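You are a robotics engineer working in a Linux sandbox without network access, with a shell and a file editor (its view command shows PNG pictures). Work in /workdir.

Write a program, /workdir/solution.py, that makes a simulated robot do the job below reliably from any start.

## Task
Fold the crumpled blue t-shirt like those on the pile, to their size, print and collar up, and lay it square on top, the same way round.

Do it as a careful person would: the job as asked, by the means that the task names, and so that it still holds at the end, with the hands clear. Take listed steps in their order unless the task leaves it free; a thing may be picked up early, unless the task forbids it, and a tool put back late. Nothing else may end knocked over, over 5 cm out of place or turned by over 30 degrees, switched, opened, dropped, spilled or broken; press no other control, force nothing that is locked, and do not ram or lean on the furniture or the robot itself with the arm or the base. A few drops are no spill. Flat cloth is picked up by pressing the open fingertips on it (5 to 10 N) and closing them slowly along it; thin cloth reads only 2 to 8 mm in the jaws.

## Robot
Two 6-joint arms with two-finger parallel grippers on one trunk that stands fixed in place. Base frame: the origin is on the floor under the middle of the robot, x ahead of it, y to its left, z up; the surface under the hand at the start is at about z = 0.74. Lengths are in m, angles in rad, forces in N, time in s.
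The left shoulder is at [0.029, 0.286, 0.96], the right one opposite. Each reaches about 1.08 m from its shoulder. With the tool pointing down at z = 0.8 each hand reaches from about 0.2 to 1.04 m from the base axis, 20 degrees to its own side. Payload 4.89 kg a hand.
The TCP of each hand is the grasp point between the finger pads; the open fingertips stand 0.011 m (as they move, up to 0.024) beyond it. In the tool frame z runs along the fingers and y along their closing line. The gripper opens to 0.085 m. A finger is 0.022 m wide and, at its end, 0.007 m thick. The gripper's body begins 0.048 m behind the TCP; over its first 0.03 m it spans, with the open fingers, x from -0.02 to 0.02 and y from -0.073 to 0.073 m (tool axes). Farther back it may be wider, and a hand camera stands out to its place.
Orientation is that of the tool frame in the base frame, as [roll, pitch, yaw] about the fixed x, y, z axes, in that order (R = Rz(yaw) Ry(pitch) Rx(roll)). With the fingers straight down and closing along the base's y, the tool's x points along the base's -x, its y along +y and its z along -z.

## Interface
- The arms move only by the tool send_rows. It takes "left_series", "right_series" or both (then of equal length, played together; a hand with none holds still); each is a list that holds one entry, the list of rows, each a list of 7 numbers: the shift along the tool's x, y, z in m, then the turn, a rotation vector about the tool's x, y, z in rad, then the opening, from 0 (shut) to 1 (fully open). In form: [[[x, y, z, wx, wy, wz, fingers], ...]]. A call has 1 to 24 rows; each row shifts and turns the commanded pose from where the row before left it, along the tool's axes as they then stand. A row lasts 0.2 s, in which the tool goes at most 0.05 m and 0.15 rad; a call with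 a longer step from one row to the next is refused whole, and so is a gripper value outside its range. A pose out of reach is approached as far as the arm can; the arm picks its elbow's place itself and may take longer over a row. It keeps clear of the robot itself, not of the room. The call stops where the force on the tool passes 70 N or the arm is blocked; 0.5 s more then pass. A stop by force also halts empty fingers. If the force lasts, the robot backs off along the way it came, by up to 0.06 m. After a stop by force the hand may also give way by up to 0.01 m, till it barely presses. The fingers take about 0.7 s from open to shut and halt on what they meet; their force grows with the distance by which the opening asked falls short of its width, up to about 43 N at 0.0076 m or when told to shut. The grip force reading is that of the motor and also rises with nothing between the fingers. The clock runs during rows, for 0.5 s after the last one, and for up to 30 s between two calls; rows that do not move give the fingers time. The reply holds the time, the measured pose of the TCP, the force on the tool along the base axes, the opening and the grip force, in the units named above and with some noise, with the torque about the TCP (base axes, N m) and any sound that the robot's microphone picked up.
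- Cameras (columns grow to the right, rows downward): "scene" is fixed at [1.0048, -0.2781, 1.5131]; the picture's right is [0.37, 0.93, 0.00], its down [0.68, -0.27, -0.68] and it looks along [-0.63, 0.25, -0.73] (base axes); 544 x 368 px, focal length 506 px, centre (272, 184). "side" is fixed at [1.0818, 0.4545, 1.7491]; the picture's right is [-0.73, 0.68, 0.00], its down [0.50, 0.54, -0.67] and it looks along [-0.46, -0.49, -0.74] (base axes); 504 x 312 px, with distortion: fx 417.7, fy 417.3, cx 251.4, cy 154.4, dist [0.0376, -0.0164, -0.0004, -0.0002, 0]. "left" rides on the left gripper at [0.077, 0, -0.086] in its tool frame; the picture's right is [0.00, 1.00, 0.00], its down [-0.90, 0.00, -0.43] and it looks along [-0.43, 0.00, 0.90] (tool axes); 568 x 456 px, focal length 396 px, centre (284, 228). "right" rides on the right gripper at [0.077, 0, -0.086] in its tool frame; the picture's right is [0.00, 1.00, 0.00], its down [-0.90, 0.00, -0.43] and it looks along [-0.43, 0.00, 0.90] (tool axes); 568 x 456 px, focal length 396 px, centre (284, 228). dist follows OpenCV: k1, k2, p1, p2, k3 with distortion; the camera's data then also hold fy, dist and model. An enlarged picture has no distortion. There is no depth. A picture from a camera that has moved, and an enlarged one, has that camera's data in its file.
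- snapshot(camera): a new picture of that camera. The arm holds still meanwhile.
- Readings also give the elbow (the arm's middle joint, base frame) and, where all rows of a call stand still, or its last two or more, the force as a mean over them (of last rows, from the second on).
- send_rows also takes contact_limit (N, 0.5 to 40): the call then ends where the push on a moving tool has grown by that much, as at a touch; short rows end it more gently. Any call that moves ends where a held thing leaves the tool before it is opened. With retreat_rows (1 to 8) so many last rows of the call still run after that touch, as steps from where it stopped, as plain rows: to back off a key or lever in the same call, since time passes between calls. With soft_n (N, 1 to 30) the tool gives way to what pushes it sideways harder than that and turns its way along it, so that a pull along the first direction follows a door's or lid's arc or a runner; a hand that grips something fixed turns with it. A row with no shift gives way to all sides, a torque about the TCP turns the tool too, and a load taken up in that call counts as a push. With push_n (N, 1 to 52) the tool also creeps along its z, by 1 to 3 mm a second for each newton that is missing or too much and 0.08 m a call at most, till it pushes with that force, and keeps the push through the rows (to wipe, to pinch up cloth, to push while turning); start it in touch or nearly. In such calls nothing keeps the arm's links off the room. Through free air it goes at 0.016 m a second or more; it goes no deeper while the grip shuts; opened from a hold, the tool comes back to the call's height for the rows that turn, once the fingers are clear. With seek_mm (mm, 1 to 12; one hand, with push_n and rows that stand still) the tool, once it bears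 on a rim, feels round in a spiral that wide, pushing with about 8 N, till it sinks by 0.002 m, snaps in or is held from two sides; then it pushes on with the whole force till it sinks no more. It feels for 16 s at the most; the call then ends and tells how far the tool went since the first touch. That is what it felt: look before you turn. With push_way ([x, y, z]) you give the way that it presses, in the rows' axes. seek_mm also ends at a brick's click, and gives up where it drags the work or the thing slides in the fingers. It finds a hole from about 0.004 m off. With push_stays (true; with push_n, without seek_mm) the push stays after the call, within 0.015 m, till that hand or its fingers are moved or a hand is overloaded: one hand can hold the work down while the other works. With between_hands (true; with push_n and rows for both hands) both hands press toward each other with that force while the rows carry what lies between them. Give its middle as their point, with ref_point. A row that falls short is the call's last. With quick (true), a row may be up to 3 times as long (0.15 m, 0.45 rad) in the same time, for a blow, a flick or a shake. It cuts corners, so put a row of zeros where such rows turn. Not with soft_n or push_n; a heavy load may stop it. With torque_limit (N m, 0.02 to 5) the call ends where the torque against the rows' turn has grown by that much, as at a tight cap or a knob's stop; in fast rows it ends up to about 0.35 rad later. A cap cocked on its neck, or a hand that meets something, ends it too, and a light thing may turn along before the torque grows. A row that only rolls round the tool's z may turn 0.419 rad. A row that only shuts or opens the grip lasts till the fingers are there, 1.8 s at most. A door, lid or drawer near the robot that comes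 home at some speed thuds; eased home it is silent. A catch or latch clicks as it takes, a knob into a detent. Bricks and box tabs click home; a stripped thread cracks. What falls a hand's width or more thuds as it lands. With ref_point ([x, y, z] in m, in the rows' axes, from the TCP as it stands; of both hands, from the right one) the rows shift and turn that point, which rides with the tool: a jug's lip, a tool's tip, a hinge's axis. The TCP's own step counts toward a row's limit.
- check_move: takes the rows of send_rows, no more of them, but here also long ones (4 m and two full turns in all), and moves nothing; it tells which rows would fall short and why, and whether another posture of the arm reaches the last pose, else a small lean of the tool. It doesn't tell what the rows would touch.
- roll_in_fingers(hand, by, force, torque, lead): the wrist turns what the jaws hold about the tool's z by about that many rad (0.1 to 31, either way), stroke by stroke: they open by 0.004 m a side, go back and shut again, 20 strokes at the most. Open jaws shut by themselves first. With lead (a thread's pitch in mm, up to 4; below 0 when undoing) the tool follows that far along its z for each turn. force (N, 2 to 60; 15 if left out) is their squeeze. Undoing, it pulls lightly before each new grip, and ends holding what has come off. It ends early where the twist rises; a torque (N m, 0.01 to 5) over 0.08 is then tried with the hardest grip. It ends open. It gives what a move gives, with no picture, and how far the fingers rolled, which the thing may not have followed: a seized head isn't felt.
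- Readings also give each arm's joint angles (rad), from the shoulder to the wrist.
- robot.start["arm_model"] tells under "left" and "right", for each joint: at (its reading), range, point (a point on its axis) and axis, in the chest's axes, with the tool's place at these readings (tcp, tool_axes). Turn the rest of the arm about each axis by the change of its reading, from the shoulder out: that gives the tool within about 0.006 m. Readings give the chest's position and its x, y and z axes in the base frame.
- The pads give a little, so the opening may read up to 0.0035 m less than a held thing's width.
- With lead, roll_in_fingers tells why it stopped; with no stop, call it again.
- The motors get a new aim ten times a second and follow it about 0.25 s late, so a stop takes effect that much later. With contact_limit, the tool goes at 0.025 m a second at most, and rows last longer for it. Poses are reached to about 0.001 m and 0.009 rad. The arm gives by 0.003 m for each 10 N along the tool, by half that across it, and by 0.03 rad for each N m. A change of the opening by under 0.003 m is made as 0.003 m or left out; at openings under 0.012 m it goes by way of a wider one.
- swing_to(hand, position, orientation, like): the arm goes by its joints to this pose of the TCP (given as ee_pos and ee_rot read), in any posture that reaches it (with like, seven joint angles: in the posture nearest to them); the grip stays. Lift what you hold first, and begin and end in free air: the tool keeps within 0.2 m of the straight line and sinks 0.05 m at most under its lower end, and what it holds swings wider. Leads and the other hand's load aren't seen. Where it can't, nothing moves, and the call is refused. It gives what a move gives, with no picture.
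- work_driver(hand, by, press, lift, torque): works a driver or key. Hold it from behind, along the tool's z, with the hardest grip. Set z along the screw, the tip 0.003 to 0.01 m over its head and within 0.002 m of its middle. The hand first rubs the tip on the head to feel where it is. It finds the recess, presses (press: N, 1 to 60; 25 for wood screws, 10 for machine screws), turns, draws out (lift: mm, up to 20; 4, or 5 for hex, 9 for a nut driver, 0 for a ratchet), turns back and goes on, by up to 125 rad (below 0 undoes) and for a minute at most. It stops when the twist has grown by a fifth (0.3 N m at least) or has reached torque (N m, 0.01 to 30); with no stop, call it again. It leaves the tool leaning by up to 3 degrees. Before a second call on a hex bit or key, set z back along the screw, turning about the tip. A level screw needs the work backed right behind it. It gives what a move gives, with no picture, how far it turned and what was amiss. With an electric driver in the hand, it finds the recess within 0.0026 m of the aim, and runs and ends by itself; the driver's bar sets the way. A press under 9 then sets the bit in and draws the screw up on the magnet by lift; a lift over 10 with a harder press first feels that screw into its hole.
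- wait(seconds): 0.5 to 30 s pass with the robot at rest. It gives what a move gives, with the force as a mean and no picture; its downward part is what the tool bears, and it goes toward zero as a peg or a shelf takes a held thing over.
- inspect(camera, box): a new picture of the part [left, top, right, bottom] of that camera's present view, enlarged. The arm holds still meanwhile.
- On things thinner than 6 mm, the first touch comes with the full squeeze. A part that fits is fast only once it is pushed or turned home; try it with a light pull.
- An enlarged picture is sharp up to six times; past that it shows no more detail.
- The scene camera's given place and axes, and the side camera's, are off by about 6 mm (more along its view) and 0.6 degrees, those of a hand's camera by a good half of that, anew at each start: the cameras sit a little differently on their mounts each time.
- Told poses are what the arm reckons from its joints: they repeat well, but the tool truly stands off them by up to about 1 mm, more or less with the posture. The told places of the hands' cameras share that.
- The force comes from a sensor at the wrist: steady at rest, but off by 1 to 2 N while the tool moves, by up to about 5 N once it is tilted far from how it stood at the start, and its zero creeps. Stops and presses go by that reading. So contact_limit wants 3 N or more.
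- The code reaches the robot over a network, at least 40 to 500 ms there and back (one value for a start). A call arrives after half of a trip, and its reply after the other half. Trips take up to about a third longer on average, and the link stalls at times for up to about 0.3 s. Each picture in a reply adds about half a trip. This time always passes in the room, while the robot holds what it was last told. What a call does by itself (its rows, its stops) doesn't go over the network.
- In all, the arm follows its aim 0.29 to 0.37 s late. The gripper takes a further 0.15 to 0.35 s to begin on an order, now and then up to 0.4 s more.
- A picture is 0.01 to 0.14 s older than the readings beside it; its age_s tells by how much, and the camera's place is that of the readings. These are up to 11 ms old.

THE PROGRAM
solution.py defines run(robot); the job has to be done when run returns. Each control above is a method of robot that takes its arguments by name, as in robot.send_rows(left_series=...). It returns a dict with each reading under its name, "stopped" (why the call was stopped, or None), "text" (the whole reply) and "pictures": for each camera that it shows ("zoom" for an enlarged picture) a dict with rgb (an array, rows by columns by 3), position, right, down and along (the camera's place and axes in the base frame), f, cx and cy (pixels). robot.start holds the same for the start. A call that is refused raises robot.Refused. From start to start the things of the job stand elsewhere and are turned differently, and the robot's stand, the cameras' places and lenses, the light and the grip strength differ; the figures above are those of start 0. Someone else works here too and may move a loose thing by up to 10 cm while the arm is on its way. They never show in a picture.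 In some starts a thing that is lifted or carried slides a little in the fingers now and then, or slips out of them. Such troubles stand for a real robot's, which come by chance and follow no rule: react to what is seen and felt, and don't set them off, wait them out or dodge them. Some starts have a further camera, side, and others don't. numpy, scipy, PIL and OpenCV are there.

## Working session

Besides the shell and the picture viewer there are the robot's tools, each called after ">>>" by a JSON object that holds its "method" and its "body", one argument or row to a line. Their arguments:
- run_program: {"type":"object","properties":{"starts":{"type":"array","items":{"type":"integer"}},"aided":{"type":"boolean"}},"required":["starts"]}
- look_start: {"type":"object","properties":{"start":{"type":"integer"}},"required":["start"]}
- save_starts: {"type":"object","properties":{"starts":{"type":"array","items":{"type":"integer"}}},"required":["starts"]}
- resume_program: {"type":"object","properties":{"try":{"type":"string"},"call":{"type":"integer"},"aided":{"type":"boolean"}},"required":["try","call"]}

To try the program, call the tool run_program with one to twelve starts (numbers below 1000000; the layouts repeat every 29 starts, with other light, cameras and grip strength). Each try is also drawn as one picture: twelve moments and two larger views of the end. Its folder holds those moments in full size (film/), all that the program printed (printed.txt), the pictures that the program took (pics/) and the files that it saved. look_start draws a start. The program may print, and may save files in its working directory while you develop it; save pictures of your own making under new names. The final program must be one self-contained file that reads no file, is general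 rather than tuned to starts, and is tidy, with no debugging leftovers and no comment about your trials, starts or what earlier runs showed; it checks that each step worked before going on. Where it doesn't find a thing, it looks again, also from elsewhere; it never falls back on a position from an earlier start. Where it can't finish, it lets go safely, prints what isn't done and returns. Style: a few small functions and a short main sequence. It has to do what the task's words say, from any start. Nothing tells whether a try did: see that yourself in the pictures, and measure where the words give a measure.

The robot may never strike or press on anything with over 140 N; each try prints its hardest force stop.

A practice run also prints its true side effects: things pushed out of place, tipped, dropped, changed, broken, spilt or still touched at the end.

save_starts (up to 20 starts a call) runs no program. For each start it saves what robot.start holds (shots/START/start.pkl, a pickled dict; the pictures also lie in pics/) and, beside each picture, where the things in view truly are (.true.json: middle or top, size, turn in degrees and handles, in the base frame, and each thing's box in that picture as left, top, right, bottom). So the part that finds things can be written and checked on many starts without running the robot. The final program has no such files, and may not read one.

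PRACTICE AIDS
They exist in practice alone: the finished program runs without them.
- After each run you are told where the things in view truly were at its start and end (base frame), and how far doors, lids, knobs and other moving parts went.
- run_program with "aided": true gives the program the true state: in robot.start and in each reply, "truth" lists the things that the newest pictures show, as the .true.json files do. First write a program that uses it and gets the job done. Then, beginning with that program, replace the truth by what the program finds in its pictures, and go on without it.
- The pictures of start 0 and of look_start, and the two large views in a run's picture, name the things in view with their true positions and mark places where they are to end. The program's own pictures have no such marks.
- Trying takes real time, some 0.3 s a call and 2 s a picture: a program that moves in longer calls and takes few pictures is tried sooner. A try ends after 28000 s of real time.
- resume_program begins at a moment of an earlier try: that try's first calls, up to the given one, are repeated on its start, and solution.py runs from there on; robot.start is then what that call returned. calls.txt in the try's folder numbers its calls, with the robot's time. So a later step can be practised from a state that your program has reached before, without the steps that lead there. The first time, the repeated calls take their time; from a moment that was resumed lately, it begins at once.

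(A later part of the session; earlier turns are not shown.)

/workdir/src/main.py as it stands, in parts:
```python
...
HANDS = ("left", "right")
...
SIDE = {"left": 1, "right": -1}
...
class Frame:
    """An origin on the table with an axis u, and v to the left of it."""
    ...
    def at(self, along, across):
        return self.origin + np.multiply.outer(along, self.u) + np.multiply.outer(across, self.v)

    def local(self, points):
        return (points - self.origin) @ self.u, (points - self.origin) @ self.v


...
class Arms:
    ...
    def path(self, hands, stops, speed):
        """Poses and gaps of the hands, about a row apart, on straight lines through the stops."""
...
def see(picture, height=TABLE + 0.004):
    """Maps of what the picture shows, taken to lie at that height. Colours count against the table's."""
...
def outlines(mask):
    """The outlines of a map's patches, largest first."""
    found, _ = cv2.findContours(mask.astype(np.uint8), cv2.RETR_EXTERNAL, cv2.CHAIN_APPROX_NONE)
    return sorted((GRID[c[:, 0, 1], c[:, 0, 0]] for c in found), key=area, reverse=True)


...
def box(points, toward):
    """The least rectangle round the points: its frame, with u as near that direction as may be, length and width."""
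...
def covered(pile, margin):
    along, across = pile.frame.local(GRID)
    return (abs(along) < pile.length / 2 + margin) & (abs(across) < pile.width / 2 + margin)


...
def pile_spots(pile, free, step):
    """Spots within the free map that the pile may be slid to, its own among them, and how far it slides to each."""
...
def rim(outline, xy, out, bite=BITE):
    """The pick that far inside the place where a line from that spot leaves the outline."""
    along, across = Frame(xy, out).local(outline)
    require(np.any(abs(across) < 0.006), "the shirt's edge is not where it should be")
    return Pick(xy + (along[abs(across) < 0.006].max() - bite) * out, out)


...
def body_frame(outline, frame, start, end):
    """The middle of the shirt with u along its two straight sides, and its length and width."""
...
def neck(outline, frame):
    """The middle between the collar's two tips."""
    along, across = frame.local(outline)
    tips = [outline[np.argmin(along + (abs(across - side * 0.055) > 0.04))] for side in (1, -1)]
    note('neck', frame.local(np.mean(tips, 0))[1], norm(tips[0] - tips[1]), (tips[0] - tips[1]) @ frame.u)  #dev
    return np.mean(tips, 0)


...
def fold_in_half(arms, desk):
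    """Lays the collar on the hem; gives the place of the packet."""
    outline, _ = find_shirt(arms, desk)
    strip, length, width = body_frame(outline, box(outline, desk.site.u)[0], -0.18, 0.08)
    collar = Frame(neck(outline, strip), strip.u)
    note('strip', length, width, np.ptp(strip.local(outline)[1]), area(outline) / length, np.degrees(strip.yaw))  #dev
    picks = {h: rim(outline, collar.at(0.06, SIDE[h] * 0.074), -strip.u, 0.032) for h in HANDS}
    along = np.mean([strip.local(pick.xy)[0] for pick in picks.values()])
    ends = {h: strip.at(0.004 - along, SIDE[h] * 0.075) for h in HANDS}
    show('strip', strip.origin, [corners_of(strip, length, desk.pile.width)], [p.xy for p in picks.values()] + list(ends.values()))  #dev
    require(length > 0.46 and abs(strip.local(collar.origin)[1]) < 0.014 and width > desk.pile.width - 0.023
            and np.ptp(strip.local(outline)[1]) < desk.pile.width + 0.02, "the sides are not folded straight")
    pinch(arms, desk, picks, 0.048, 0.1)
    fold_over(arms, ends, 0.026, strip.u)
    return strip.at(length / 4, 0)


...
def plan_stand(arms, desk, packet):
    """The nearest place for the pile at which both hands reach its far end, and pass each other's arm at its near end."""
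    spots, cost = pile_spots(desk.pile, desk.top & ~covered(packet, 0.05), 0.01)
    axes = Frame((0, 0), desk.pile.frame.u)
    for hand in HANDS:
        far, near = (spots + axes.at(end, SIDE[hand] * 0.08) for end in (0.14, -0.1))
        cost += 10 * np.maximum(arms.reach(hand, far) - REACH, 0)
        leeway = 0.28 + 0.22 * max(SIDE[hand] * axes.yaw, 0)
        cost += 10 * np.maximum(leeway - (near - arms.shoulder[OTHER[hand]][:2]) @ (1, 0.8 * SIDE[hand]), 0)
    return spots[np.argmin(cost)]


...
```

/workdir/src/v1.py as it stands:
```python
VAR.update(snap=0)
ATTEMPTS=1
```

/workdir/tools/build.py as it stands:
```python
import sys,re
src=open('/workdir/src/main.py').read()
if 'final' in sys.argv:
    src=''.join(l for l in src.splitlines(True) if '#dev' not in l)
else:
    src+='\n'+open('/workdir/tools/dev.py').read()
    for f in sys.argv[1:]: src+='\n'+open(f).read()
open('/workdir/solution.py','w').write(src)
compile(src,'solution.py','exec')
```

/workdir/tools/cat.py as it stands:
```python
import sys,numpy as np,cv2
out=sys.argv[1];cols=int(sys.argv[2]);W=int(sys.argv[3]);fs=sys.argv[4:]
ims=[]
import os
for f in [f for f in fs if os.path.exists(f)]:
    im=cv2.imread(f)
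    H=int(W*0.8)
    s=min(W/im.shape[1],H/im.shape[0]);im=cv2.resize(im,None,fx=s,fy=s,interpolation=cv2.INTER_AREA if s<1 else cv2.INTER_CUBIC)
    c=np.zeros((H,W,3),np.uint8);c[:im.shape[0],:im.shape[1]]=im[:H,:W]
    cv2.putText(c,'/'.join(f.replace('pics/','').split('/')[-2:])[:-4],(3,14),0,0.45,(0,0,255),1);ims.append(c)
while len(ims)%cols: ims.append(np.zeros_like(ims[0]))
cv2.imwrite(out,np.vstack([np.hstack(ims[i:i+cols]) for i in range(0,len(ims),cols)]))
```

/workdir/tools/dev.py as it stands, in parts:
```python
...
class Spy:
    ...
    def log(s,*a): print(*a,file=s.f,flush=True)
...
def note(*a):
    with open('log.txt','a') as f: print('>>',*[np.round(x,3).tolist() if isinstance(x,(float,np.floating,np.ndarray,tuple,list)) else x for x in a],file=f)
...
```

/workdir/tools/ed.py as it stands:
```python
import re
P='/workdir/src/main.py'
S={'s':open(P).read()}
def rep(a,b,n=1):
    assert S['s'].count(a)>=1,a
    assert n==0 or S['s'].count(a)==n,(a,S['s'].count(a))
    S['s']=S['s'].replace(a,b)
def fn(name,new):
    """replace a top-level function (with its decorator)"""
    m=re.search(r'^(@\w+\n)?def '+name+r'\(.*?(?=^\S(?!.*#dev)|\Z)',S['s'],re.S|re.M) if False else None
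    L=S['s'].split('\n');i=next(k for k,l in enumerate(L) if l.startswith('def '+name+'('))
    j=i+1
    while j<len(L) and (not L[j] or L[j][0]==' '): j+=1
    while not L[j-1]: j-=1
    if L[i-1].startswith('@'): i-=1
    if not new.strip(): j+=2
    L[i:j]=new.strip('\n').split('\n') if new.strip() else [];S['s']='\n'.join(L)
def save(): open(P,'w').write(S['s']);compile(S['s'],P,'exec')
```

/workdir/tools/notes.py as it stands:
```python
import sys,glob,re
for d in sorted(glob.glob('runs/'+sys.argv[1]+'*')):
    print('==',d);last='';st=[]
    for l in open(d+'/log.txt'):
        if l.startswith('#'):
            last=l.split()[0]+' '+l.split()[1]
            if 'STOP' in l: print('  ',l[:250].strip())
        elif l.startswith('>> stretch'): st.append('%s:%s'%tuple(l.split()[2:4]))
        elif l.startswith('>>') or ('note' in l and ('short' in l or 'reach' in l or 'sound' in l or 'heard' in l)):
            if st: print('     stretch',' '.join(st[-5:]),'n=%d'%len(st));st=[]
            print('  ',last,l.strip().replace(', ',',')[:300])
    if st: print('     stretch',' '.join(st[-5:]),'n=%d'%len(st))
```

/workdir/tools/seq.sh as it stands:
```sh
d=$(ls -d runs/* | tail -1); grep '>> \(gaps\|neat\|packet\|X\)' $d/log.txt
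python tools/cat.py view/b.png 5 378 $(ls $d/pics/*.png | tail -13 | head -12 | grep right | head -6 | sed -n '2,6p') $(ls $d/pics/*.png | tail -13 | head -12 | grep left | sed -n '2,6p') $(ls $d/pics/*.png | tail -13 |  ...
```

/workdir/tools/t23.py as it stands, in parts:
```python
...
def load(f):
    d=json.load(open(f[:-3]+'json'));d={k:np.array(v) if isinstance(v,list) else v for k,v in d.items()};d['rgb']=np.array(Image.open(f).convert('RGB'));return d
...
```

```bash
cd /workdir; sh tools/seq.sh
```

```text
>> gaps [2.0, 4.1]
>> packet 0.242 0.2 0.207 0.922
>> neat [0.001, 0.001, -0.001, 0.0] 0.899 0.881 53.02 [-0.036, -0.002]
```

View /workdir/view/b.png

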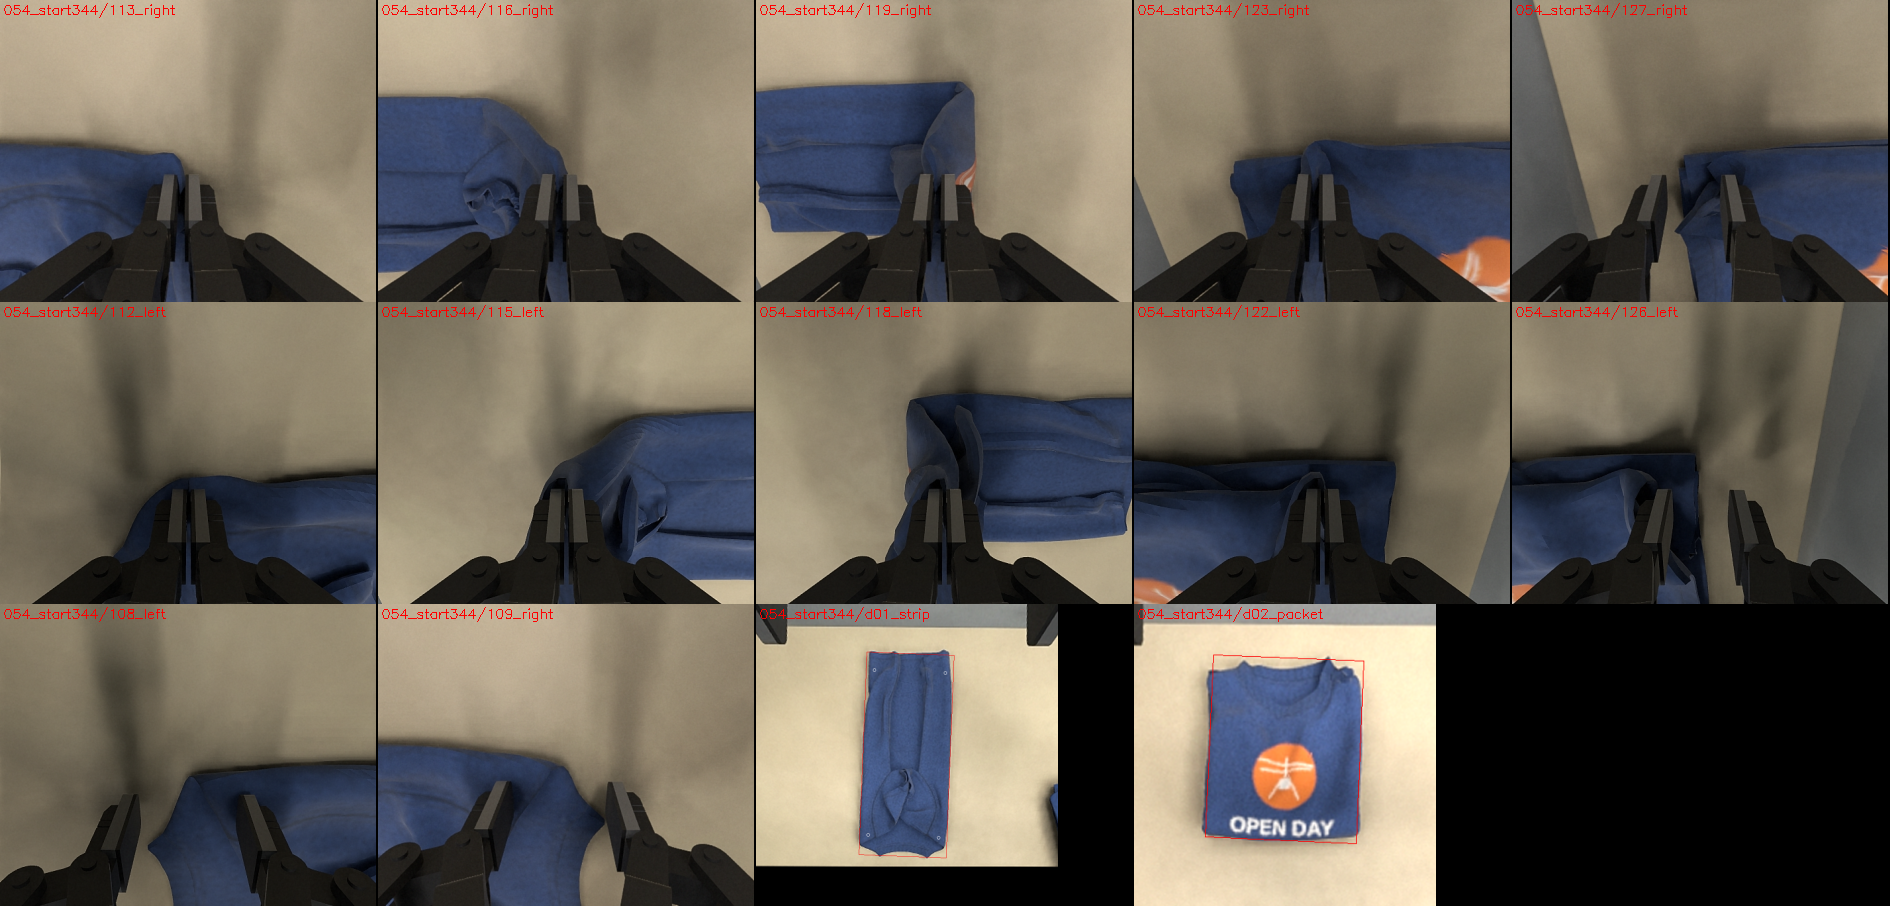

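```bash
cd /workdir; cat tools/t31.py; python tools/t31.py 2>&1 | tail -32; cat tools/t28.py; cat tools/brief.sh
```

```text
import pickle,glob,re,sys
src=''.join(l for l in open('src/main.py') if '#dev' not in l);exec(src)
T=pickle.load(open('tools/tables.pkl','rb'))
T[22]['box']=np.array([[0.18,-0.15],[0.18+0.99,-0.15+0.99],[0.18+0.99+0.495,-0.15+0.495],[0.18+0.495,-0.15-0.495]],np.float32)
class R: start=pickle.load(open('shots/0/start.pkl','rb'))
arms=Arms(R)
P={}
for d in sorted(glob.glob('runs/03[3-8]_*')+glob.glob('runs/04[456]_*')+glob.glob('runs/050_*')):
    try: l=next(l for l in open(d+'/log.txt') if l.startswith('>> pile'))
    except Exception: continue
    P[int(d.split('start')[1])%29]=[float(x) for x in re.findall(r'-?\d+\.?\d*(?:e-?\d+)?',l)]
for k in range(29):
    v=P[k];pile=Packet(Frame(v[:2],np.array([np.cos(np.radians(v[2])),np.sin(np.radians(v[2]))])),0.239,0.208,0.778,None)
    top=filled(T[k]['box']);site,berth=plan_site(arms,top,pile)
    desk=Desk(top,pile._replace(frame=Frame(berth,pile.frame.u)),site,berth)
    packet=Packet(Frame(site.at(0.115,0),site.u),0.238,0.2,None,None)
    st=plan_stand(arms,desk,packet);F=Frame(st,pile.frame.u)
    far=max(arms.reach(h,F.at(0.14,SIDE[h]*0.08)) for h in HANDS)
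    near=min((F.at(-0.1,SIDE[h]*0.08)-arms.shoulder[OTHER[h]][:2])@(1,0.8*SIDE[h]) for h in HANDS)
    out=[]
    for a,b in ((pile.frame.origin,berth),(berth,st),(st,pile.frame.origin)):
        m=a;h=nearer(arms,m)
        for ax,size in ((pile.frame.u,0.239),(pile.frame.v,0.208)):
            dist=(b-m)@ax
            if abs(dist)>0.005 and norm(b-a)>0.015:
                s=m-(size/2+0.05)*np.sign(dist)*ax;m=m+dist*ax
                r=s-arms.shoulder[h][:2]
                out.append('%s%.2f@%d%s'%(h[0],norm(r),np.degrees(np.arctan2(r[1],r[0])),'' if lookup(top,s) else '(off)'))
    print(k,np.round(v[:3],2),'site',site.origin.round(2),'berth',np.round(pile.frame.local(berth),2),'stand',np.round(desk.pile.frame.local(st),2),'far %.2f near %.2f'%(far,near),*out)
0 [ 0.6  -0.32 -4.5 ] site [0.69 0.09] berth [0. 0.] stand [0. 0.] far 0.96 near 0.59
1 [  0.8   -0.24 -16.74] site [0.78 0.  ] berth [ 0.04 -0.16] stand [-0.15  0.04] far 1.04 near 0.69 r0.62@21 r0.88@20 r0.90@-2 r0.55@-9 r0.46@18(off) r0.67@-7
2 [ 0.53 -0.32 -0.  ] site [0.61 0.13] berth [0. 0.] stand [0. 0.] far 0.90 near 0.52
3 [ 0.67 -0.18 26.56] site [0.66 0.21] berth [0. 0.] stand [0. 0.] far 0.85 near 0.70
4 [  0.67  -0.42 -19.21] site [0.69 0.  ] berth [0. 0.] stand [-0.09  0.01] far 1.04 near 0.58 r0.78@-4 r0.49@-13 r0.38@13 r0.69@12
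5 [  0.73  -0.3  -32.59] site [0.74 0.12] berth [0. 0.] stand [-0.07  0.  ] far 1.03 near 0.79 r0.81@2 r0.53@28
6 [  0.83  -0.38 -26.56] site [0.79 0.02] berth [0. 0.] stand [-0.19  0.01] far 1.03 near 0.75 r0.92@-2 r0.53@-1 r0.50@25 r0.86@12
7 [ 0.69 -0.35 27.53] site [0.69 0.03] berth [0. 0.] stand [0. 0.] far 0.96 near 0.58
8 [  0.72  -0.34 -26.56] site [0.78 0.11] berth [0. 0.] stand [-0.08  0.01] far 1.04 near 0.74 r0.82@0 r0.53@-2 r0.49@24 r0.77@17
9 [ 0.72 -0.48 25.57] site [0.74 0.  ] berth [0. 0.] stand [0.   0.04] far 1.04 near 0.52 r0.75@-15 r0.59@10
10 [ 0.67 -0.29 27.54] site [0.66 0.09] berth [0. 0.] stand [0. 0.] far 0.90 near 0.61
11 [  0.66  -0.34 -10.3 ] site [0.69 0.09] berth [0. 0.] stand [0. 0.] far 1.03 near 0.65
12 [ 0.54 -0.31  9.69] site [0.61 0.12] berth [0. 0.] stand [0. 0.] far 0.87 near 0.51
13 [  0.54  -0.42 -18.43] site [0.62 0.06] berth [0. 0.] stand [0. 0.] far 1.03 near 0.50
14 [ 0.66 -0.11 17.29] site [0.69 0.11] berth [-0.04 -0.16] stand [0. 0.] far 0.93 near 0.64 r0.84@25 r0.68@40 r0.46@11 r0.70@0
15 [  0.55  -0.24 -27.59] site [0.65 0.21] berth [0. 0.] stand [0. 0.] far 0.92 near 0.67
16 [ 0.53 -0.34 -3.21] site [0.59 0.11] berth [0. 0.] stand [0. 0.] far 0.92 near 0.50
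17 [ 0.43 -0.49 26.56] site [0.56 0.  ] berth [0. 0.] stand [ 0.14 -0.  ] far 0.93 near 0.39 r0.27@-33 r0.65@5
18 [ 0.61 -0.28 -8.17] site [0.69 0.14] berth [0. 0.] stand [0. 0.] far 0.95 near 0.64
19 [  0.58  -0.63 -11.91] site [0.63 0.  ] berth [0. 0.] stand [-0.13  0.11] far 1.04 near 0.35 r0.73@-19 r0.49@-43 r0.25@-10(off) r0.57@4
20 [ 0.65 -0.28 -0.  ] site [0.69 0.13] berth [0. 0.] stand [0. 0.] far 0.96 near 0.66
21 [ 0.44 -0.35 -0.  ] site [0.59 0.1 ] berth [0. 0.] stand [0. 0.] far 0.86 near 0.40
22 [  0.61  -0.1  -34.69] site [ 0.63 -0.17] berth [0.   0.36] stand [0. 0.] far 0.95 near 0.81 r0.50@23 l0.84@-6
23 [ 0.74 -0.42  9.6 ] site [0.74 0.  ] berth [0. 0.] stand [-0.01  0.06] far 1.04 near 0.64 r0.84@1 r0.71@-12 r0.49@2 r0.67@17
24 [ 0.59 -0.32 -4.58] site [0.61 0.13] berth [0. 0.] stand [0. 0.] far 0.95 near 0.58
25 [ 0.43 -0.39  8.29] site [0.56 0.06] berth [0. 0.] stand [0. 0.] far 0.87 near 0.33
26 [  0.72  -0.42 -18.43] site [0.78 0.02] berth [0. 0.] stand [-0.1   0.07] far 1.04 near 0.68 r0.83@-4 r0.53@-12 r0.46@18(off) r0.76@15
27 [ 0.68 -0.61 18.2 ] site [0.67 0.  ] berth [0. 0.] stand [0.   0.14] far 1.04 near 0.45 r0.75@-26 r0.54@9
28 [ 0.6  -0.21  8.48] site [0.64 0.19] berth [0. 0.] stand [0. 0.] far 0.86 near 0.65
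import sys;A=sys.argv[1:]
exec(open('tools/t23.py').read().split("if __name__")[0])
rows=[]
for d in sorted(sum((glob.glob(f'runs/{b}_*') for b in A),[])):
    pics=sorted(p for p in glob.glob(d+'/pics/*.png') if not os.path.basename(p).startswith('000'))
    k=-1;cur=None
    for l in open(d+'/log.txt'):
        if re.match(r'#\d+ .* snapshot',l): k+=1
        if l.startswith('>> strip'):
            view=see(load(pics[k]));o=[x for x in outlines(view.cloth)[:2] if np.ptp(x[:,0])>0.4][0]
            strip,length,width=body_frame(o,box(o,np.array([1,0]))[0],-0.18,0.08)
            al,ac=strip.local(o)
            m=(al>0.13)&(al<0.21);hem=(ac[m&(ac>0)].mean()+ac[m&(ac<0)].mean())/2
            collar=Frame(neck(o,strip),strip.u)
            picks={h: rim(o, collar.at(0.06, SIDE[h] * 0.074), -strip.u, 0.032) for h in HANDS}
            da=strip.local(picks['left'].xy)[0]-strip.local(picks['right'].xy)[0]
            hs=al[(abs(ac-0.07)<0.015)&(al>0)].max()-al[(abs(ac+0.07)<0.015)&(al>0)].max()
            cur=dict(name=d[5:],hem=hem,neck=strip.local(collar.origin)[1],da=da,hs=hs);g=None
        if cur and l.startswith('>> gaps') and not g: g=eval(l[8:]);cur['gl'],cur['gr']=g
        if 'SETBACK' in l: cur=None
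        if cur and l.startswith('>> neat'):
            t=l.split('] ',1)[1].split();cur.update(fill=float(t[0]),round=float(t[1]),area=float(t[2]),lv=float(t[4][:-1]));rows.append(cur);cur=None
K=['hem','neck','da','hs','gl','gr','fill','round','area','lv']
X=np.array([[r[k] for k in K] for r in rows]);np.set_printoptions(precision=2,suppress=True,linewidth=150)
print(K);print(np.corrcoef(X.T));print(X.mean(0)*1000,X.std(0)*1000)
for r in sorted(rows,key=lambda r:r['round']): print(r['name'],*['%s %.3f'%(k,r[k]) for k in ('da','hs','neck','hem','gl','gr','round','fill')],r['area'])
python tools/notes.py $1 | grep -v 'gaps\|stretch\|hem?\|cuffs\|neck\|body\|aim\|flat at\|>> pile' | sed 's/t=None >> //; s/t=[0-9.]* >> //' | cut -c1-200 | awk '/^==/{printf "\n%s",$0;next}{gsub(/^ +/,"");printf " | %s",$0}END{print ""}'
```

```bash
cd /workdir; python - <<'E'
import sys;sys.path.insert(0,'tools')
from ed import *
rep('''    """The nearest place for the pile at which both hands reach its far end, and pass each other's arm at its near end."""
    spots, cost = pile_spots(desk.pile, desk.top & ~covered(packet, 0.05), 0.01)
''','''    """The nearest place for the pile at which both hands reach its far end, and pass each other's arm at its near end.

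    Nearness to the robot costs extra: a hand has to get behind the pile to push it back."""
    spots, cost = pile_spots(desk.pile, desk.top & ~covered(packet, 0.05), 0.01)
    cost += (spots[:, 0] < desk.pile.frame.origin[0]) * np.maximum(0.55 - spots[:, 0], 0)
''')
save()
E
python tools/t31.py 2>&1 | grep -v 'stand \[0. 0.\]'; cat tools/t23.py
```

```text
1 [  0.8   -0.24 -16.74] site [0.78 0.  ] berth [ 0.04 -0.16] stand [-0.15  0.04] far 1.04 near 0.69 r0.62@21 r0.88@20 r0.90@-2 r0.55@-9 r0.46@18(off) r0.67@-7
4 [  0.67  -0.42 -19.21] site [0.69 0.  ] berth [0. 0.] stand [-0.09  0.01] far 1.04 near 0.58 r0.78@-4 r0.49@-13 r0.38@13 r0.69@12
5 [  0.73  -0.3  -32.59] site [0.74 0.12] berth [0. 0.] stand [-0.07  0.  ] far 1.03 near 0.79 r0.81@2 r0.53@28
6 [  0.83  -0.38 -26.56] site [0.79 0.02] berth [0. 0.] stand [-0.19  0.01] far 1.03 near 0.75 r0.92@-2 r0.53@-1 r0.50@25 r0.86@12
8 [  0.72  -0.34 -26.56] site [0.78 0.11] berth [0. 0.] stand [-0.08  0.01] far 1.04 near 0.74 r0.82@0 r0.53@-2 r0.49@24 r0.77@17
9 [ 0.72 -0.48 25.57] site [0.74 0.  ] berth [0. 0.] stand [0.   0.04] far 1.04 near 0.52 r0.75@-15 r0.59@10
17 [ 0.43 -0.49 26.56] site [0.56 0.  ] berth [0. 0.] stand [ 0.14 -0.  ] far 0.93 near 0.39 r0.27@-33 r0.65@5
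19 [  0.58  -0.63 -11.91] site [0.63 0.  ] berth [0. 0.] stand [-0.06  0.19] far 1.04 near 0.48 r0.73@-19 r0.55@-39 r0.33@3 r0.60@11
23 [ 0.74 -0.42  9.6 ] site [0.74 0.  ] berth [0. 0.] stand [-0.01  0.06] far 1.04 near 0.64 r0.84@1 r0.71@-12 r0.49@2 r0.67@17
26 [  0.72  -0.42 -18.43] site [0.78 0.02] berth [0. 0.] stand [-0.1   0.07] far 1.04 near 0.68 r0.83@-4 r0.53@-12 r0.46@18(off) r0.76@15
27 [ 0.68 -0.61 18.2 ] site [0.67 0.  ] berth [0. 0.] stand [0.   0.14] far 1.04 near 0.45 r0.75@-26 r0.54@9
import sys,glob,re,json,os,cv2,numpy as np
from PIL import Image
src=''.join(l for l in open('src/main.py') if '#dev' not in l);exec(src)
def load(f):
    d=json.load(open(f[:-3]+'json'));d={k:np.array(v) if isinstance(v,list) else v for k,v in d.items()};d['rgb']=np.array(Image.open(f).convert('RGB'));return d
def cases(d):
    pics=sorted(p for p in glob.glob(d+'/pics/*.png') if not os.path.basename(p).startswith('000'))
    k=-1;pile=None;last=None
    for l in open(d+'/log.txt'):
        if re.match(r'#\d+ .* snapshot',l): k+=1;last='final'
        if l.startswith('>> pile'):
            v=[float(x) for x in re.findall(r'-?\d+\.?\d*(?:e-?\d+)?',l)]
            pile=Packet(Frame(v[:2],np.array([np.cos(np.radians(v[2])),np.sin(np.radians(v[2]))])),v[3],v[4],v[5],None)
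        if l.startswith('>> packet'): last='packet'
        if l.startswith('>> neat') and k<len(pics): yield last,pics[k],pile,l.strip()
def sticks(outline,frame):
    along,across=frame.local(GRID[filled(outline)])
    return np.array([[v.max()-np.percentile(v,q) for v in (-along,along,-across,across)] for q in (98,95)])
def sticks2(outline,frame):
    "protrusion beyond the 25th percentile & median of edge"
    along,across=frame.local(outline);out=[]
    for v,w in ((-along,across),(along,across),(-across,along),(across,along)):
        lo,hi=np.percentile(w,[0,100]);e=np.array([v[abs(w-t)<0.002].max() for t in np.arange(lo+0.015,hi-0.015,0.002)])
        out.append((v.max()-np.median(e),v.max()-np.percentile(e,75)))
    return np.array(out).T
if __name__=='__main__':
  ims=[]
  for d in sorted(sum((glob.glob(f'runs/{b}_*') for b in sys.argv[1:]),[])):
    for kind,f,pile,l in cases(d):
        if kind!='final': continue
        p=load(f);view=see(p,pile.top+0.02);o=outlines(view.cloth&covered(pile,0.2))[0]
        s=sticks(o,pile.frame);s2=sticks2(o,pile.frame)
        print(f[5:].replace('/pics',''),(s[0]*1000).round().astype(int),(s2[0]*1000).round().astype(int),(s2[1]*1000).round().astype(int),l[7:])
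        # aligned picture
        a,c=np.mgrid[0.16:-0.16:-0.001,0.15:-0.15:-0.001];pts=pile.frame.at(a,c)
        ray=np.dstack([pts,np.full(a.shape,pile.top+0.02)])-p['position'];dep=ray@p['along']
        im=cv2.remap(p['rgb'],(p['cx']+p['f']*(ray@p['right'])/dep).astype(np.float32),(p['cy']+p['f']*(ray@p['down'])/dep).astype(np.float32),cv2.INTER_CUBIC)
        im=np.clip(im[...,::-1]*(190/np.percentile(im,90)),0,255).astype(np.uint8).copy()
        cv2.putText(im,d[5:].replace('start','')+' '+os.path.basename(f)[:3]+' %d'%(s2[0].max()*1000),(3,14),0,0.5,(0,0,255),1);ims.append(im)
  while len(ims)%6: ims.append(ims[0]*0)
  for j in range(0,len(ims),24): cv2.imwrite('view/%s.png'%'abcdef'[j//24],np.vstack([np.hstack(ims[i:i+6]) for i in range(j,min(j+24,len(ims)),6)]))
```

```bash
cd /workdir; python tools/t23.py 050 051 052 2>&1 | cut -c1-200; grep -h '>> tips' runs/05[012]_*/log.txt
```

```text
050_start100/128_right.png [ 9 12 11  6] [6 9 6 1] [3 3 3 1]  [0.003, -0.0, 0.009, 0.003] 0.887 0.872 55.04 [-0.038, -0.001]
050_start298/159_right.png [11 11 12  9] [ 7  6 10  5] [5 5 4 2]  [0.005, 0.01, 0.012, 0.007] 0.873 0.9 53.7 [-0.037, -0.003]
050_start301/142_right.png [ 9 17 15  7] [ 5 15 13  3] [3 8 9 2]  [0.003, 0.015, 0.009, 0.003] 0.872 0.896 52.98 [-0.048, 0.002]
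050_start302/141_right.png [11 11 10  8] [6 7 6 4] [4 3 3 3]  [0.004, 0.005, 0.008, -0.001] 0.905 0.883 51.52 [-0.044, -0.005]
050_start304/133_right.png [ 8 16  9  6] [ 3 14  4  2] [2 8 3 1]  [0.002, 0.01, 0.008, 0.004] 0.893 0.891 53.04 [-0.031, -0.002]
050_start305/143_right.png [ 9 11  6  7] [4 7 3 4] [4 3 2 3]  [0.004, -0.004, 0.001, -0.003] 0.914 0.866 51.88 [-0.039, 0.002]
050_start310/144_right.png [ 7 12 12 13] [ 2  7  9 10] [1 3 2 3]  [0.006, -0.005, 0.012, 0.019] 0.87 0.864 55.1 [-0.048, 0.001]
050_start94/142_right.png [10 16 11  7] [ 5 14  8  3] [ 2 11  3  1]  [0.003, 0.008, 0.013, 0.003] 0.88 0.873 54.7 [-0.034, -0.004]
Traceback (most recent call last):
  File "/workdir/tools/t23.py", line 29, in <module>
    for kind,f,pile,l in cases(d):
                         ~~~~~^^^
  File "/workdir/tools/t23.py", line 9, in cases
    for l in open(d+'/log.txt'):
             ~~~~^^^^^^^^^^^^^^
FileNotFoundError: [Errno 2] No such file or directory: 'runs/051_start17/log.txt'
>> tips [0.012, 0.009, 0.008, 0.011]
>> tips [0.013, 0.011, 0.009, 0.012]
>> tips [0.014, 0.01, 0.007, 0.015]
>> tips [0.011, 0.01, 0.008, 0.009]
>> tips [0.015, 0.008, 0.006, 0.009]
>> tips [0.011, 0.009, 0.007, 0.006]
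>> tips [0.012, 0.007, 0.013, 0.011]
>> tips [0.015, 0.01, 0.007, 0.011]
>> tips [0.02, 0.01, 0.008, 0.008]
>> tips [0.012, 0.01, 0.007, 0.012]
>> tips [0.01, 0.011, 0.006, 0.008]
```

View /workdir/view/a.png

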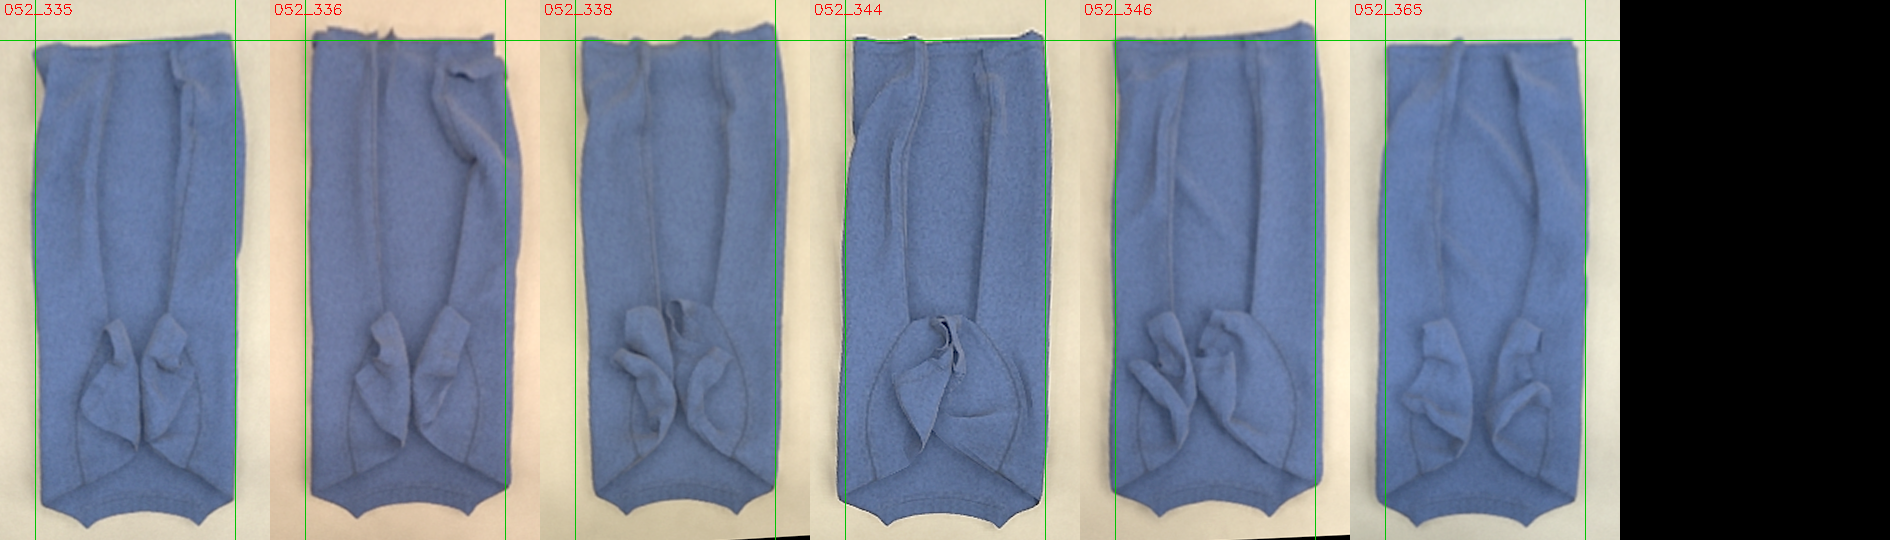

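```bash
cd /workdir; python tools/t23.py 050 052 2>&1 | tail -4 | cut -c1-200
```

```text
050_start94/142_right.png [10 16 11  7] [ 5 14  8  3] [ 2 11  3  1]  [0.003, 0.008, 0.013, 0.003] 0.88 0.873 54.7 [-0.034, -0.004]
052_start335/144_right.png [10 20  8  8] [ 6 18  4  4] [ 3 10  3  3]  [0.004, 0.01, 0.003, 0.004] 0.874 0.898 54.08 [-0.03, 0.007]
052_start346/134_right.png [10 12 12  7] [5 8 9 3] [2 3 3 3]  [0.004, -0.002, 0.016, 0.003] 0.889 0.886 51.24 [-0.041, -0.005]
052_start365/154_right.png [11 11  8  6] [7 6 4 1] [2 3 3 1]  [0.004, 0.004, 0.006, 0.002] 0.903 0.882 52.28 [-0.035, 0.002]
```

View /workdir/view/a.png

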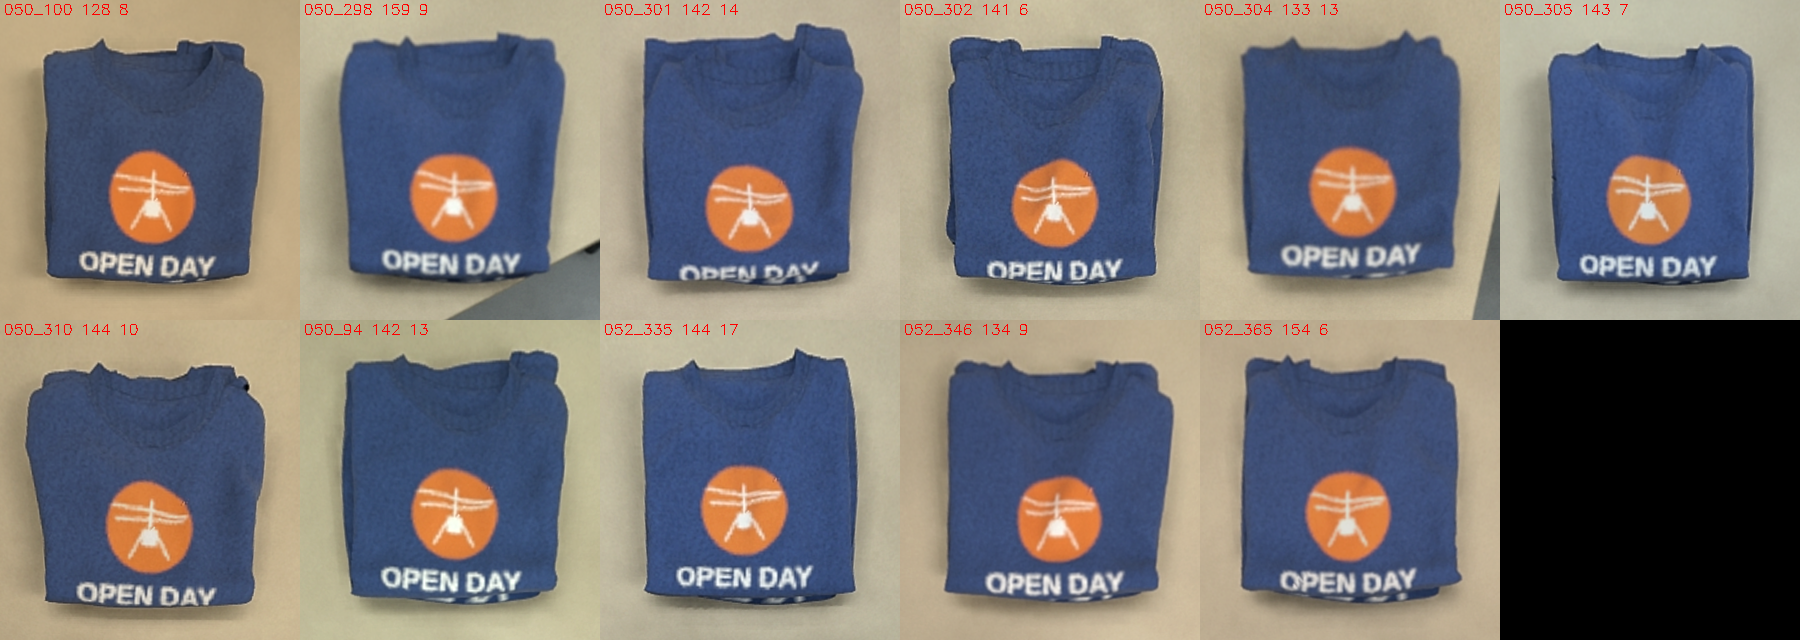

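```bash
cd /workdir; python - <<'E'
import sys;sys.path.insert(0,'tools')
from ed import *
rep('''    picks = {h: rim(outline, collar.at(0.06, SIDE[h] * 0.074), -strip.u, 0.032) for h in HANDS}
    along = np.mean([strip.local(pick.xy)[0] for pick in picks.values()])
    ends = {h: strip.at(0.004 - along, SIDE[h] * 0.075) for h in HANDS}
''','''    sides = {h: rim(outline, collar.at(0.06, 0), SIDE[h] * strip.v, 0.016).xy for h in HANDS}
    picks = {h: rim(outline, sides[h], -strip.u, 0.032) for h in HANDS}
    along = np.mean([strip.local(pick.xy)[0] for pick in picks.values()])
    ends = {h: strip.at(0.001 - along, collar.local(sides[h])[1] + SIDE[h] * 0.001) for h in HANDS}
    note('sides', [collar.local(sides[h])[1] for h in HANDS], along + length / 2)  #dev
''')
rep('"""Lays the collar on the hem; gives the place of the packet."""','"""Takes the shoulders by their corners and lays the collar on the hem; gives the place of the packet."""')
save()
E
cat > tools/t32.py <<'E'
import sys;A=sys.argv[1:]
exec(open('tools/t23.py').read().split("if __name__")[0])
for d in sorted(sum((glob.glob(f'runs/{b}_*') for b in A),[])):
    pics=sorted(p for p in glob.glob(d+'/pics/*.png') if not os.path.basename(p).startswith('000'))
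    k=-1
    for l in open(d+'/log.txt'):
        if re.match(r'#\d+ .* snapshot',l): k+=1
        if l.startswith('>> strip'):
            view=see(load(pics[k]));o=[x for x in outlines(view.cloth)[:2] if np.ptp(x[:,0])>0.4][0]
            strip,length,width=body_frame(o,box(o,np.array([1,0]))[0],-0.18,0.08)
            collar=Frame(neck(o,strip),strip.u)
            sides = {h: rim(o, collar.at(0.06, 0), SIDE[h] * strip.v, 0.016).xy for h in HANDS}
            picks = {h: rim(o, sides[h], -strip.u, 0.032) for h in HANDS}
            old={h: rim(o, collar.at(0.06, SIDE[h] * 0.084), -strip.u, 0.032) for h in HANDS}
            print(d[5:],np.round([collar.local(p.xy) for p in picks.values()],3).ravel(),np.round([collar.local(p.xy)[0] for p in old.values()],3))
E
python tools/t32.py 050 052; python tools/build.py src/v1.py; cp src/main.py src/main_055.py
```

```text
050_start100 [ 0.044  0.079  0.048 -0.08 ] [0.046 0.05 ]
050_start291 [ 0.046  0.09   0.05  -0.084] [0.044 0.05 ]
050_start298 [ 0.049  0.093  0.042 -0.07 ] [0.045 0.055]
050_start301 [ 0.043  0.079  0.049 -0.079] [0.045 0.051]
050_start302 [ 0.047  0.082  0.049 -0.081] [0.047 0.051]
050_start304 [ 0.046  0.082  0.054 -0.086] [0.046 0.054]
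050_start305 [ 0.041  0.077  0.05  -0.077] [0.046 0.052]
050_start307 [ 0.046  0.08   0.048 -0.081] [0.047 0.048]
050_start310 [ 0.045  0.09   0.049 -0.079] [0.043 0.051]
050_start94 [ 0.046  0.08   0.05  -0.083] [0.048 0.05 ]
052_start335 [ 0.044  0.082  0.046 -0.076] [0.046 0.05 ]
052_start336 [ 0.041  0.084  0.049 -0.076] [0.041 0.052]
052_start338 [ 0.041  0.071  0.048 -0.084] [0.048 0.048]
052_start344 [ 0.049  0.088  0.049 -0.086] [0.047 0.049]
052_start346 [ 0.047  0.087  0.057 -0.094] [0.047 0.05 ]
052_start365 [ 0.045  0.079  0.052 -0.089] [0.047 0.049]
```

>>> {"method": "run_program", "body": {
  "starts": [367,373,394,378,393,383]
}}

```text
start 367: the program ran to its end; ended at 261 s after 114 calls; force stops 0; side effects: none; picture: runs/055_start367/film.png
truly, at the start (base frame, m): blue t-shirt middle [0.569, -0.249, 0.766], its own corners (two of the hem, then the upper outer ends) [[0.521, -0.284, 0.746], [0.536, -0.232, 0.742], [0.587, -0.279, 0.741], [0.533, -0.107, 0.747]], the middle of its top edge [0.599, -0.202, 0.742], 20% lying open; folded blue t-shirt middle [0.587, -0.627, 0.771], turned -101.0 degrees; folded blue t-shirt middle [0.583, -0.64, 0.75], turned -104.0 degrees
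truly, at the end (base frame, m): blue t-shirt middle [0.567, -0.631, 0.795], its own corners (two of the hem, then the upper outer ends) [[0.683, -0.635, 0.785], [0.676, -0.704, 0.79], [0.582, -0.645, 0.79], [0.589, -0.562, 0.799]], the middle of its top edge [0.675, -0.659, 0.79], 28% lying open

start 373: the program ran to its end; ended at 238 s after 99 calls; force stops 0; side effects: none; picture: runs/055_start373/film.png
truly, at the start (base frame, m): blue t-shirt middle [0.381, -0.059, 0.766], its own corners (two of the hem, then the upper outer ends) [[0.323, -0.075, 0.746], [0.355, -0.032, 0.742], [0.387, -0.093, 0.741], [0.396, 0.087, 0.747]], the middle of its top edge [0.425, -0.025, 0.742], 20% lying open; folded blue t-shirt middle [0.43, -0.389, 0.771], turned -80.0 degrees; folded blue t-shirt middle [0.433, -0.39, 0.75], turned -83.0 degrees
truly, at the end (base frame, m): blue t-shirt middle [0.419, -0.393, 0.794], its own corners (two of the hem, then the upper outer ends) [[0.535, -0.326, 0.79], [0.548, -0.446, 0.796], [0.42, -0.419, 0.797], [0.411, -0.307, 0.793]], the middle of its top edge [0.532, -0.369, 0.79], 29% lying open

start 394: the program ran to its end; ended at 257 s after 109 calls; force stops 0; side effects: none; picture: runs/055_start394/film.png
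truly, at the start (base frame, m): blue t-shirt middle [0.419, -0.06, 0.766], its own corners (two of the hem, then the upper outer ends) [[0.361, -0.075, 0.746], [0.393, -0.032, 0.742], [0.424, -0.094, 0.741], [0.437, 0.085, 0.747]], the middle of its top edge [0.464, -0.027, 0.742], 20% lying open; folded blue t-shirt middle [0.443, -0.481, 0.771], turned -63.0 degrees; folded blue t-shirt middle [0.446, -0.488, 0.75], turned -65.0 degrees
truly, at the end (base frame, m): blue t-shirt middle [0.418, -0.49, 0.794], its own corners (two of the hem, then the upper outer ends) [[0.513, -0.408, 0.782], [0.554, -0.489, 0.789], [0.461, -0.567, 0.79], [0.415, -0.44, 0.79]], the middle of its top edge [0.52, -0.443, 0.79], 28% lying open

start 378: the program ran to its end; ended at 333 s after 133 calls; force stops 0; side effects: none; picture: runs/055_start378/film.png
truly, at the start (base frame, m): blue t-shirt middle [0.74, 0.055, 0.766], its own corners (two of the hem, then the upper outer ends) [[0.683, 0.041, 0.746], [0.716, 0.083, 0.742], [0.745, 0.021, 0.741], [0.76, 0.2, 0.747]], the middle of its top edge [0.786, 0.088, 0.742], 21% lying open; folded blue t-shirt middle [0.811, -0.243, 0.771], turned -104.0 degrees; folded blue t-shirt middle [0.807, -0.254, 0.75], turned -106.0 degrees
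truly, at the end (base frame, m): blue t-shirt middle [0.806, -0.235, 0.794], its own corners (two of the hem, then the upper outer ends) [[0.896, -0.228, 0.804], [0.91, -0.314, 0.789], [0.847, -0.217, 0.804], [0.85, -0.181, 0.8]], the middle of its top edge [0.915, -0.274, 0.789], 28% lying open

start 393: the program ran to its end; ended at 245 s after 112 calls; force stops 0; side effects: none; picture: runs/055_start393/film.png
truly, at the start (base frame, m): blue t-shirt middle [0.464, -0.023, 0.766], its own corners (two of the hem, then the upper outer ends) [[0.415, -0.056, 0.746], [0.431, -0.005, 0.742], [0.48, -0.054, 0.741], [0.434, 0.12, 0.747]], the middle of its top edge [0.496, 0.023, 0.742], 20% lying open; folded blue t-shirt middle [0.53, -0.34, 0.771], turned -92.0 degrees; folded blue t-shirt middle [0.527, -0.351, 0.75], turned -95.0 degrees
truly, at the end (base frame, m): blue t-shirt middle [0.509, -0.339, 0.794], its own corners (two of the hem, then the upper outer ends) [[0.623, -0.313, 0.798], [0.638, -0.378, 0.794], [0.481, -0.42, 0.792], [0.529, -0.272, 0.79]], the middle of its top edge [0.623, -0.33, 0.798], 27% lying open

start 383: the program ran to its end; ended at 303 s after 128 calls; force stops 0; side effects: none; picture: runs/055_start383/film.png
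truly, at the start (base frame, m): blue t-shirt middle [0.716, -0.032, 0.766], its own corners (two of the hem, then the upper outer ends) [[0.656, -0.035, 0.746], [0.697, 0.0, 0.742], [0.713, -0.067, 0.741], [0.765, 0.105, 0.747]], the middle of its top edge [0.767, -0.01, 0.742], 20% lying open; folded blue t-shirt middle [0.839, -0.382, 0.771], turned -114.0 degrees; folded blue t-shirt middle [0.834, -0.383, 0.75], turned -117.0 degrees
truly, at the end (base frame, m): blue t-shirt middle [0.824, -0.384, 0.793], its own corners (two of the hem, then the upper outer ends) [[0.932, -0.417, 0.795], [0.878, -0.525, 0.79], [0.859, -0.353, 0.803], [0.878, -0.323, 0.79]], the middle of its top edge [0.92, -0.451, 0.788], 29% lying open
```

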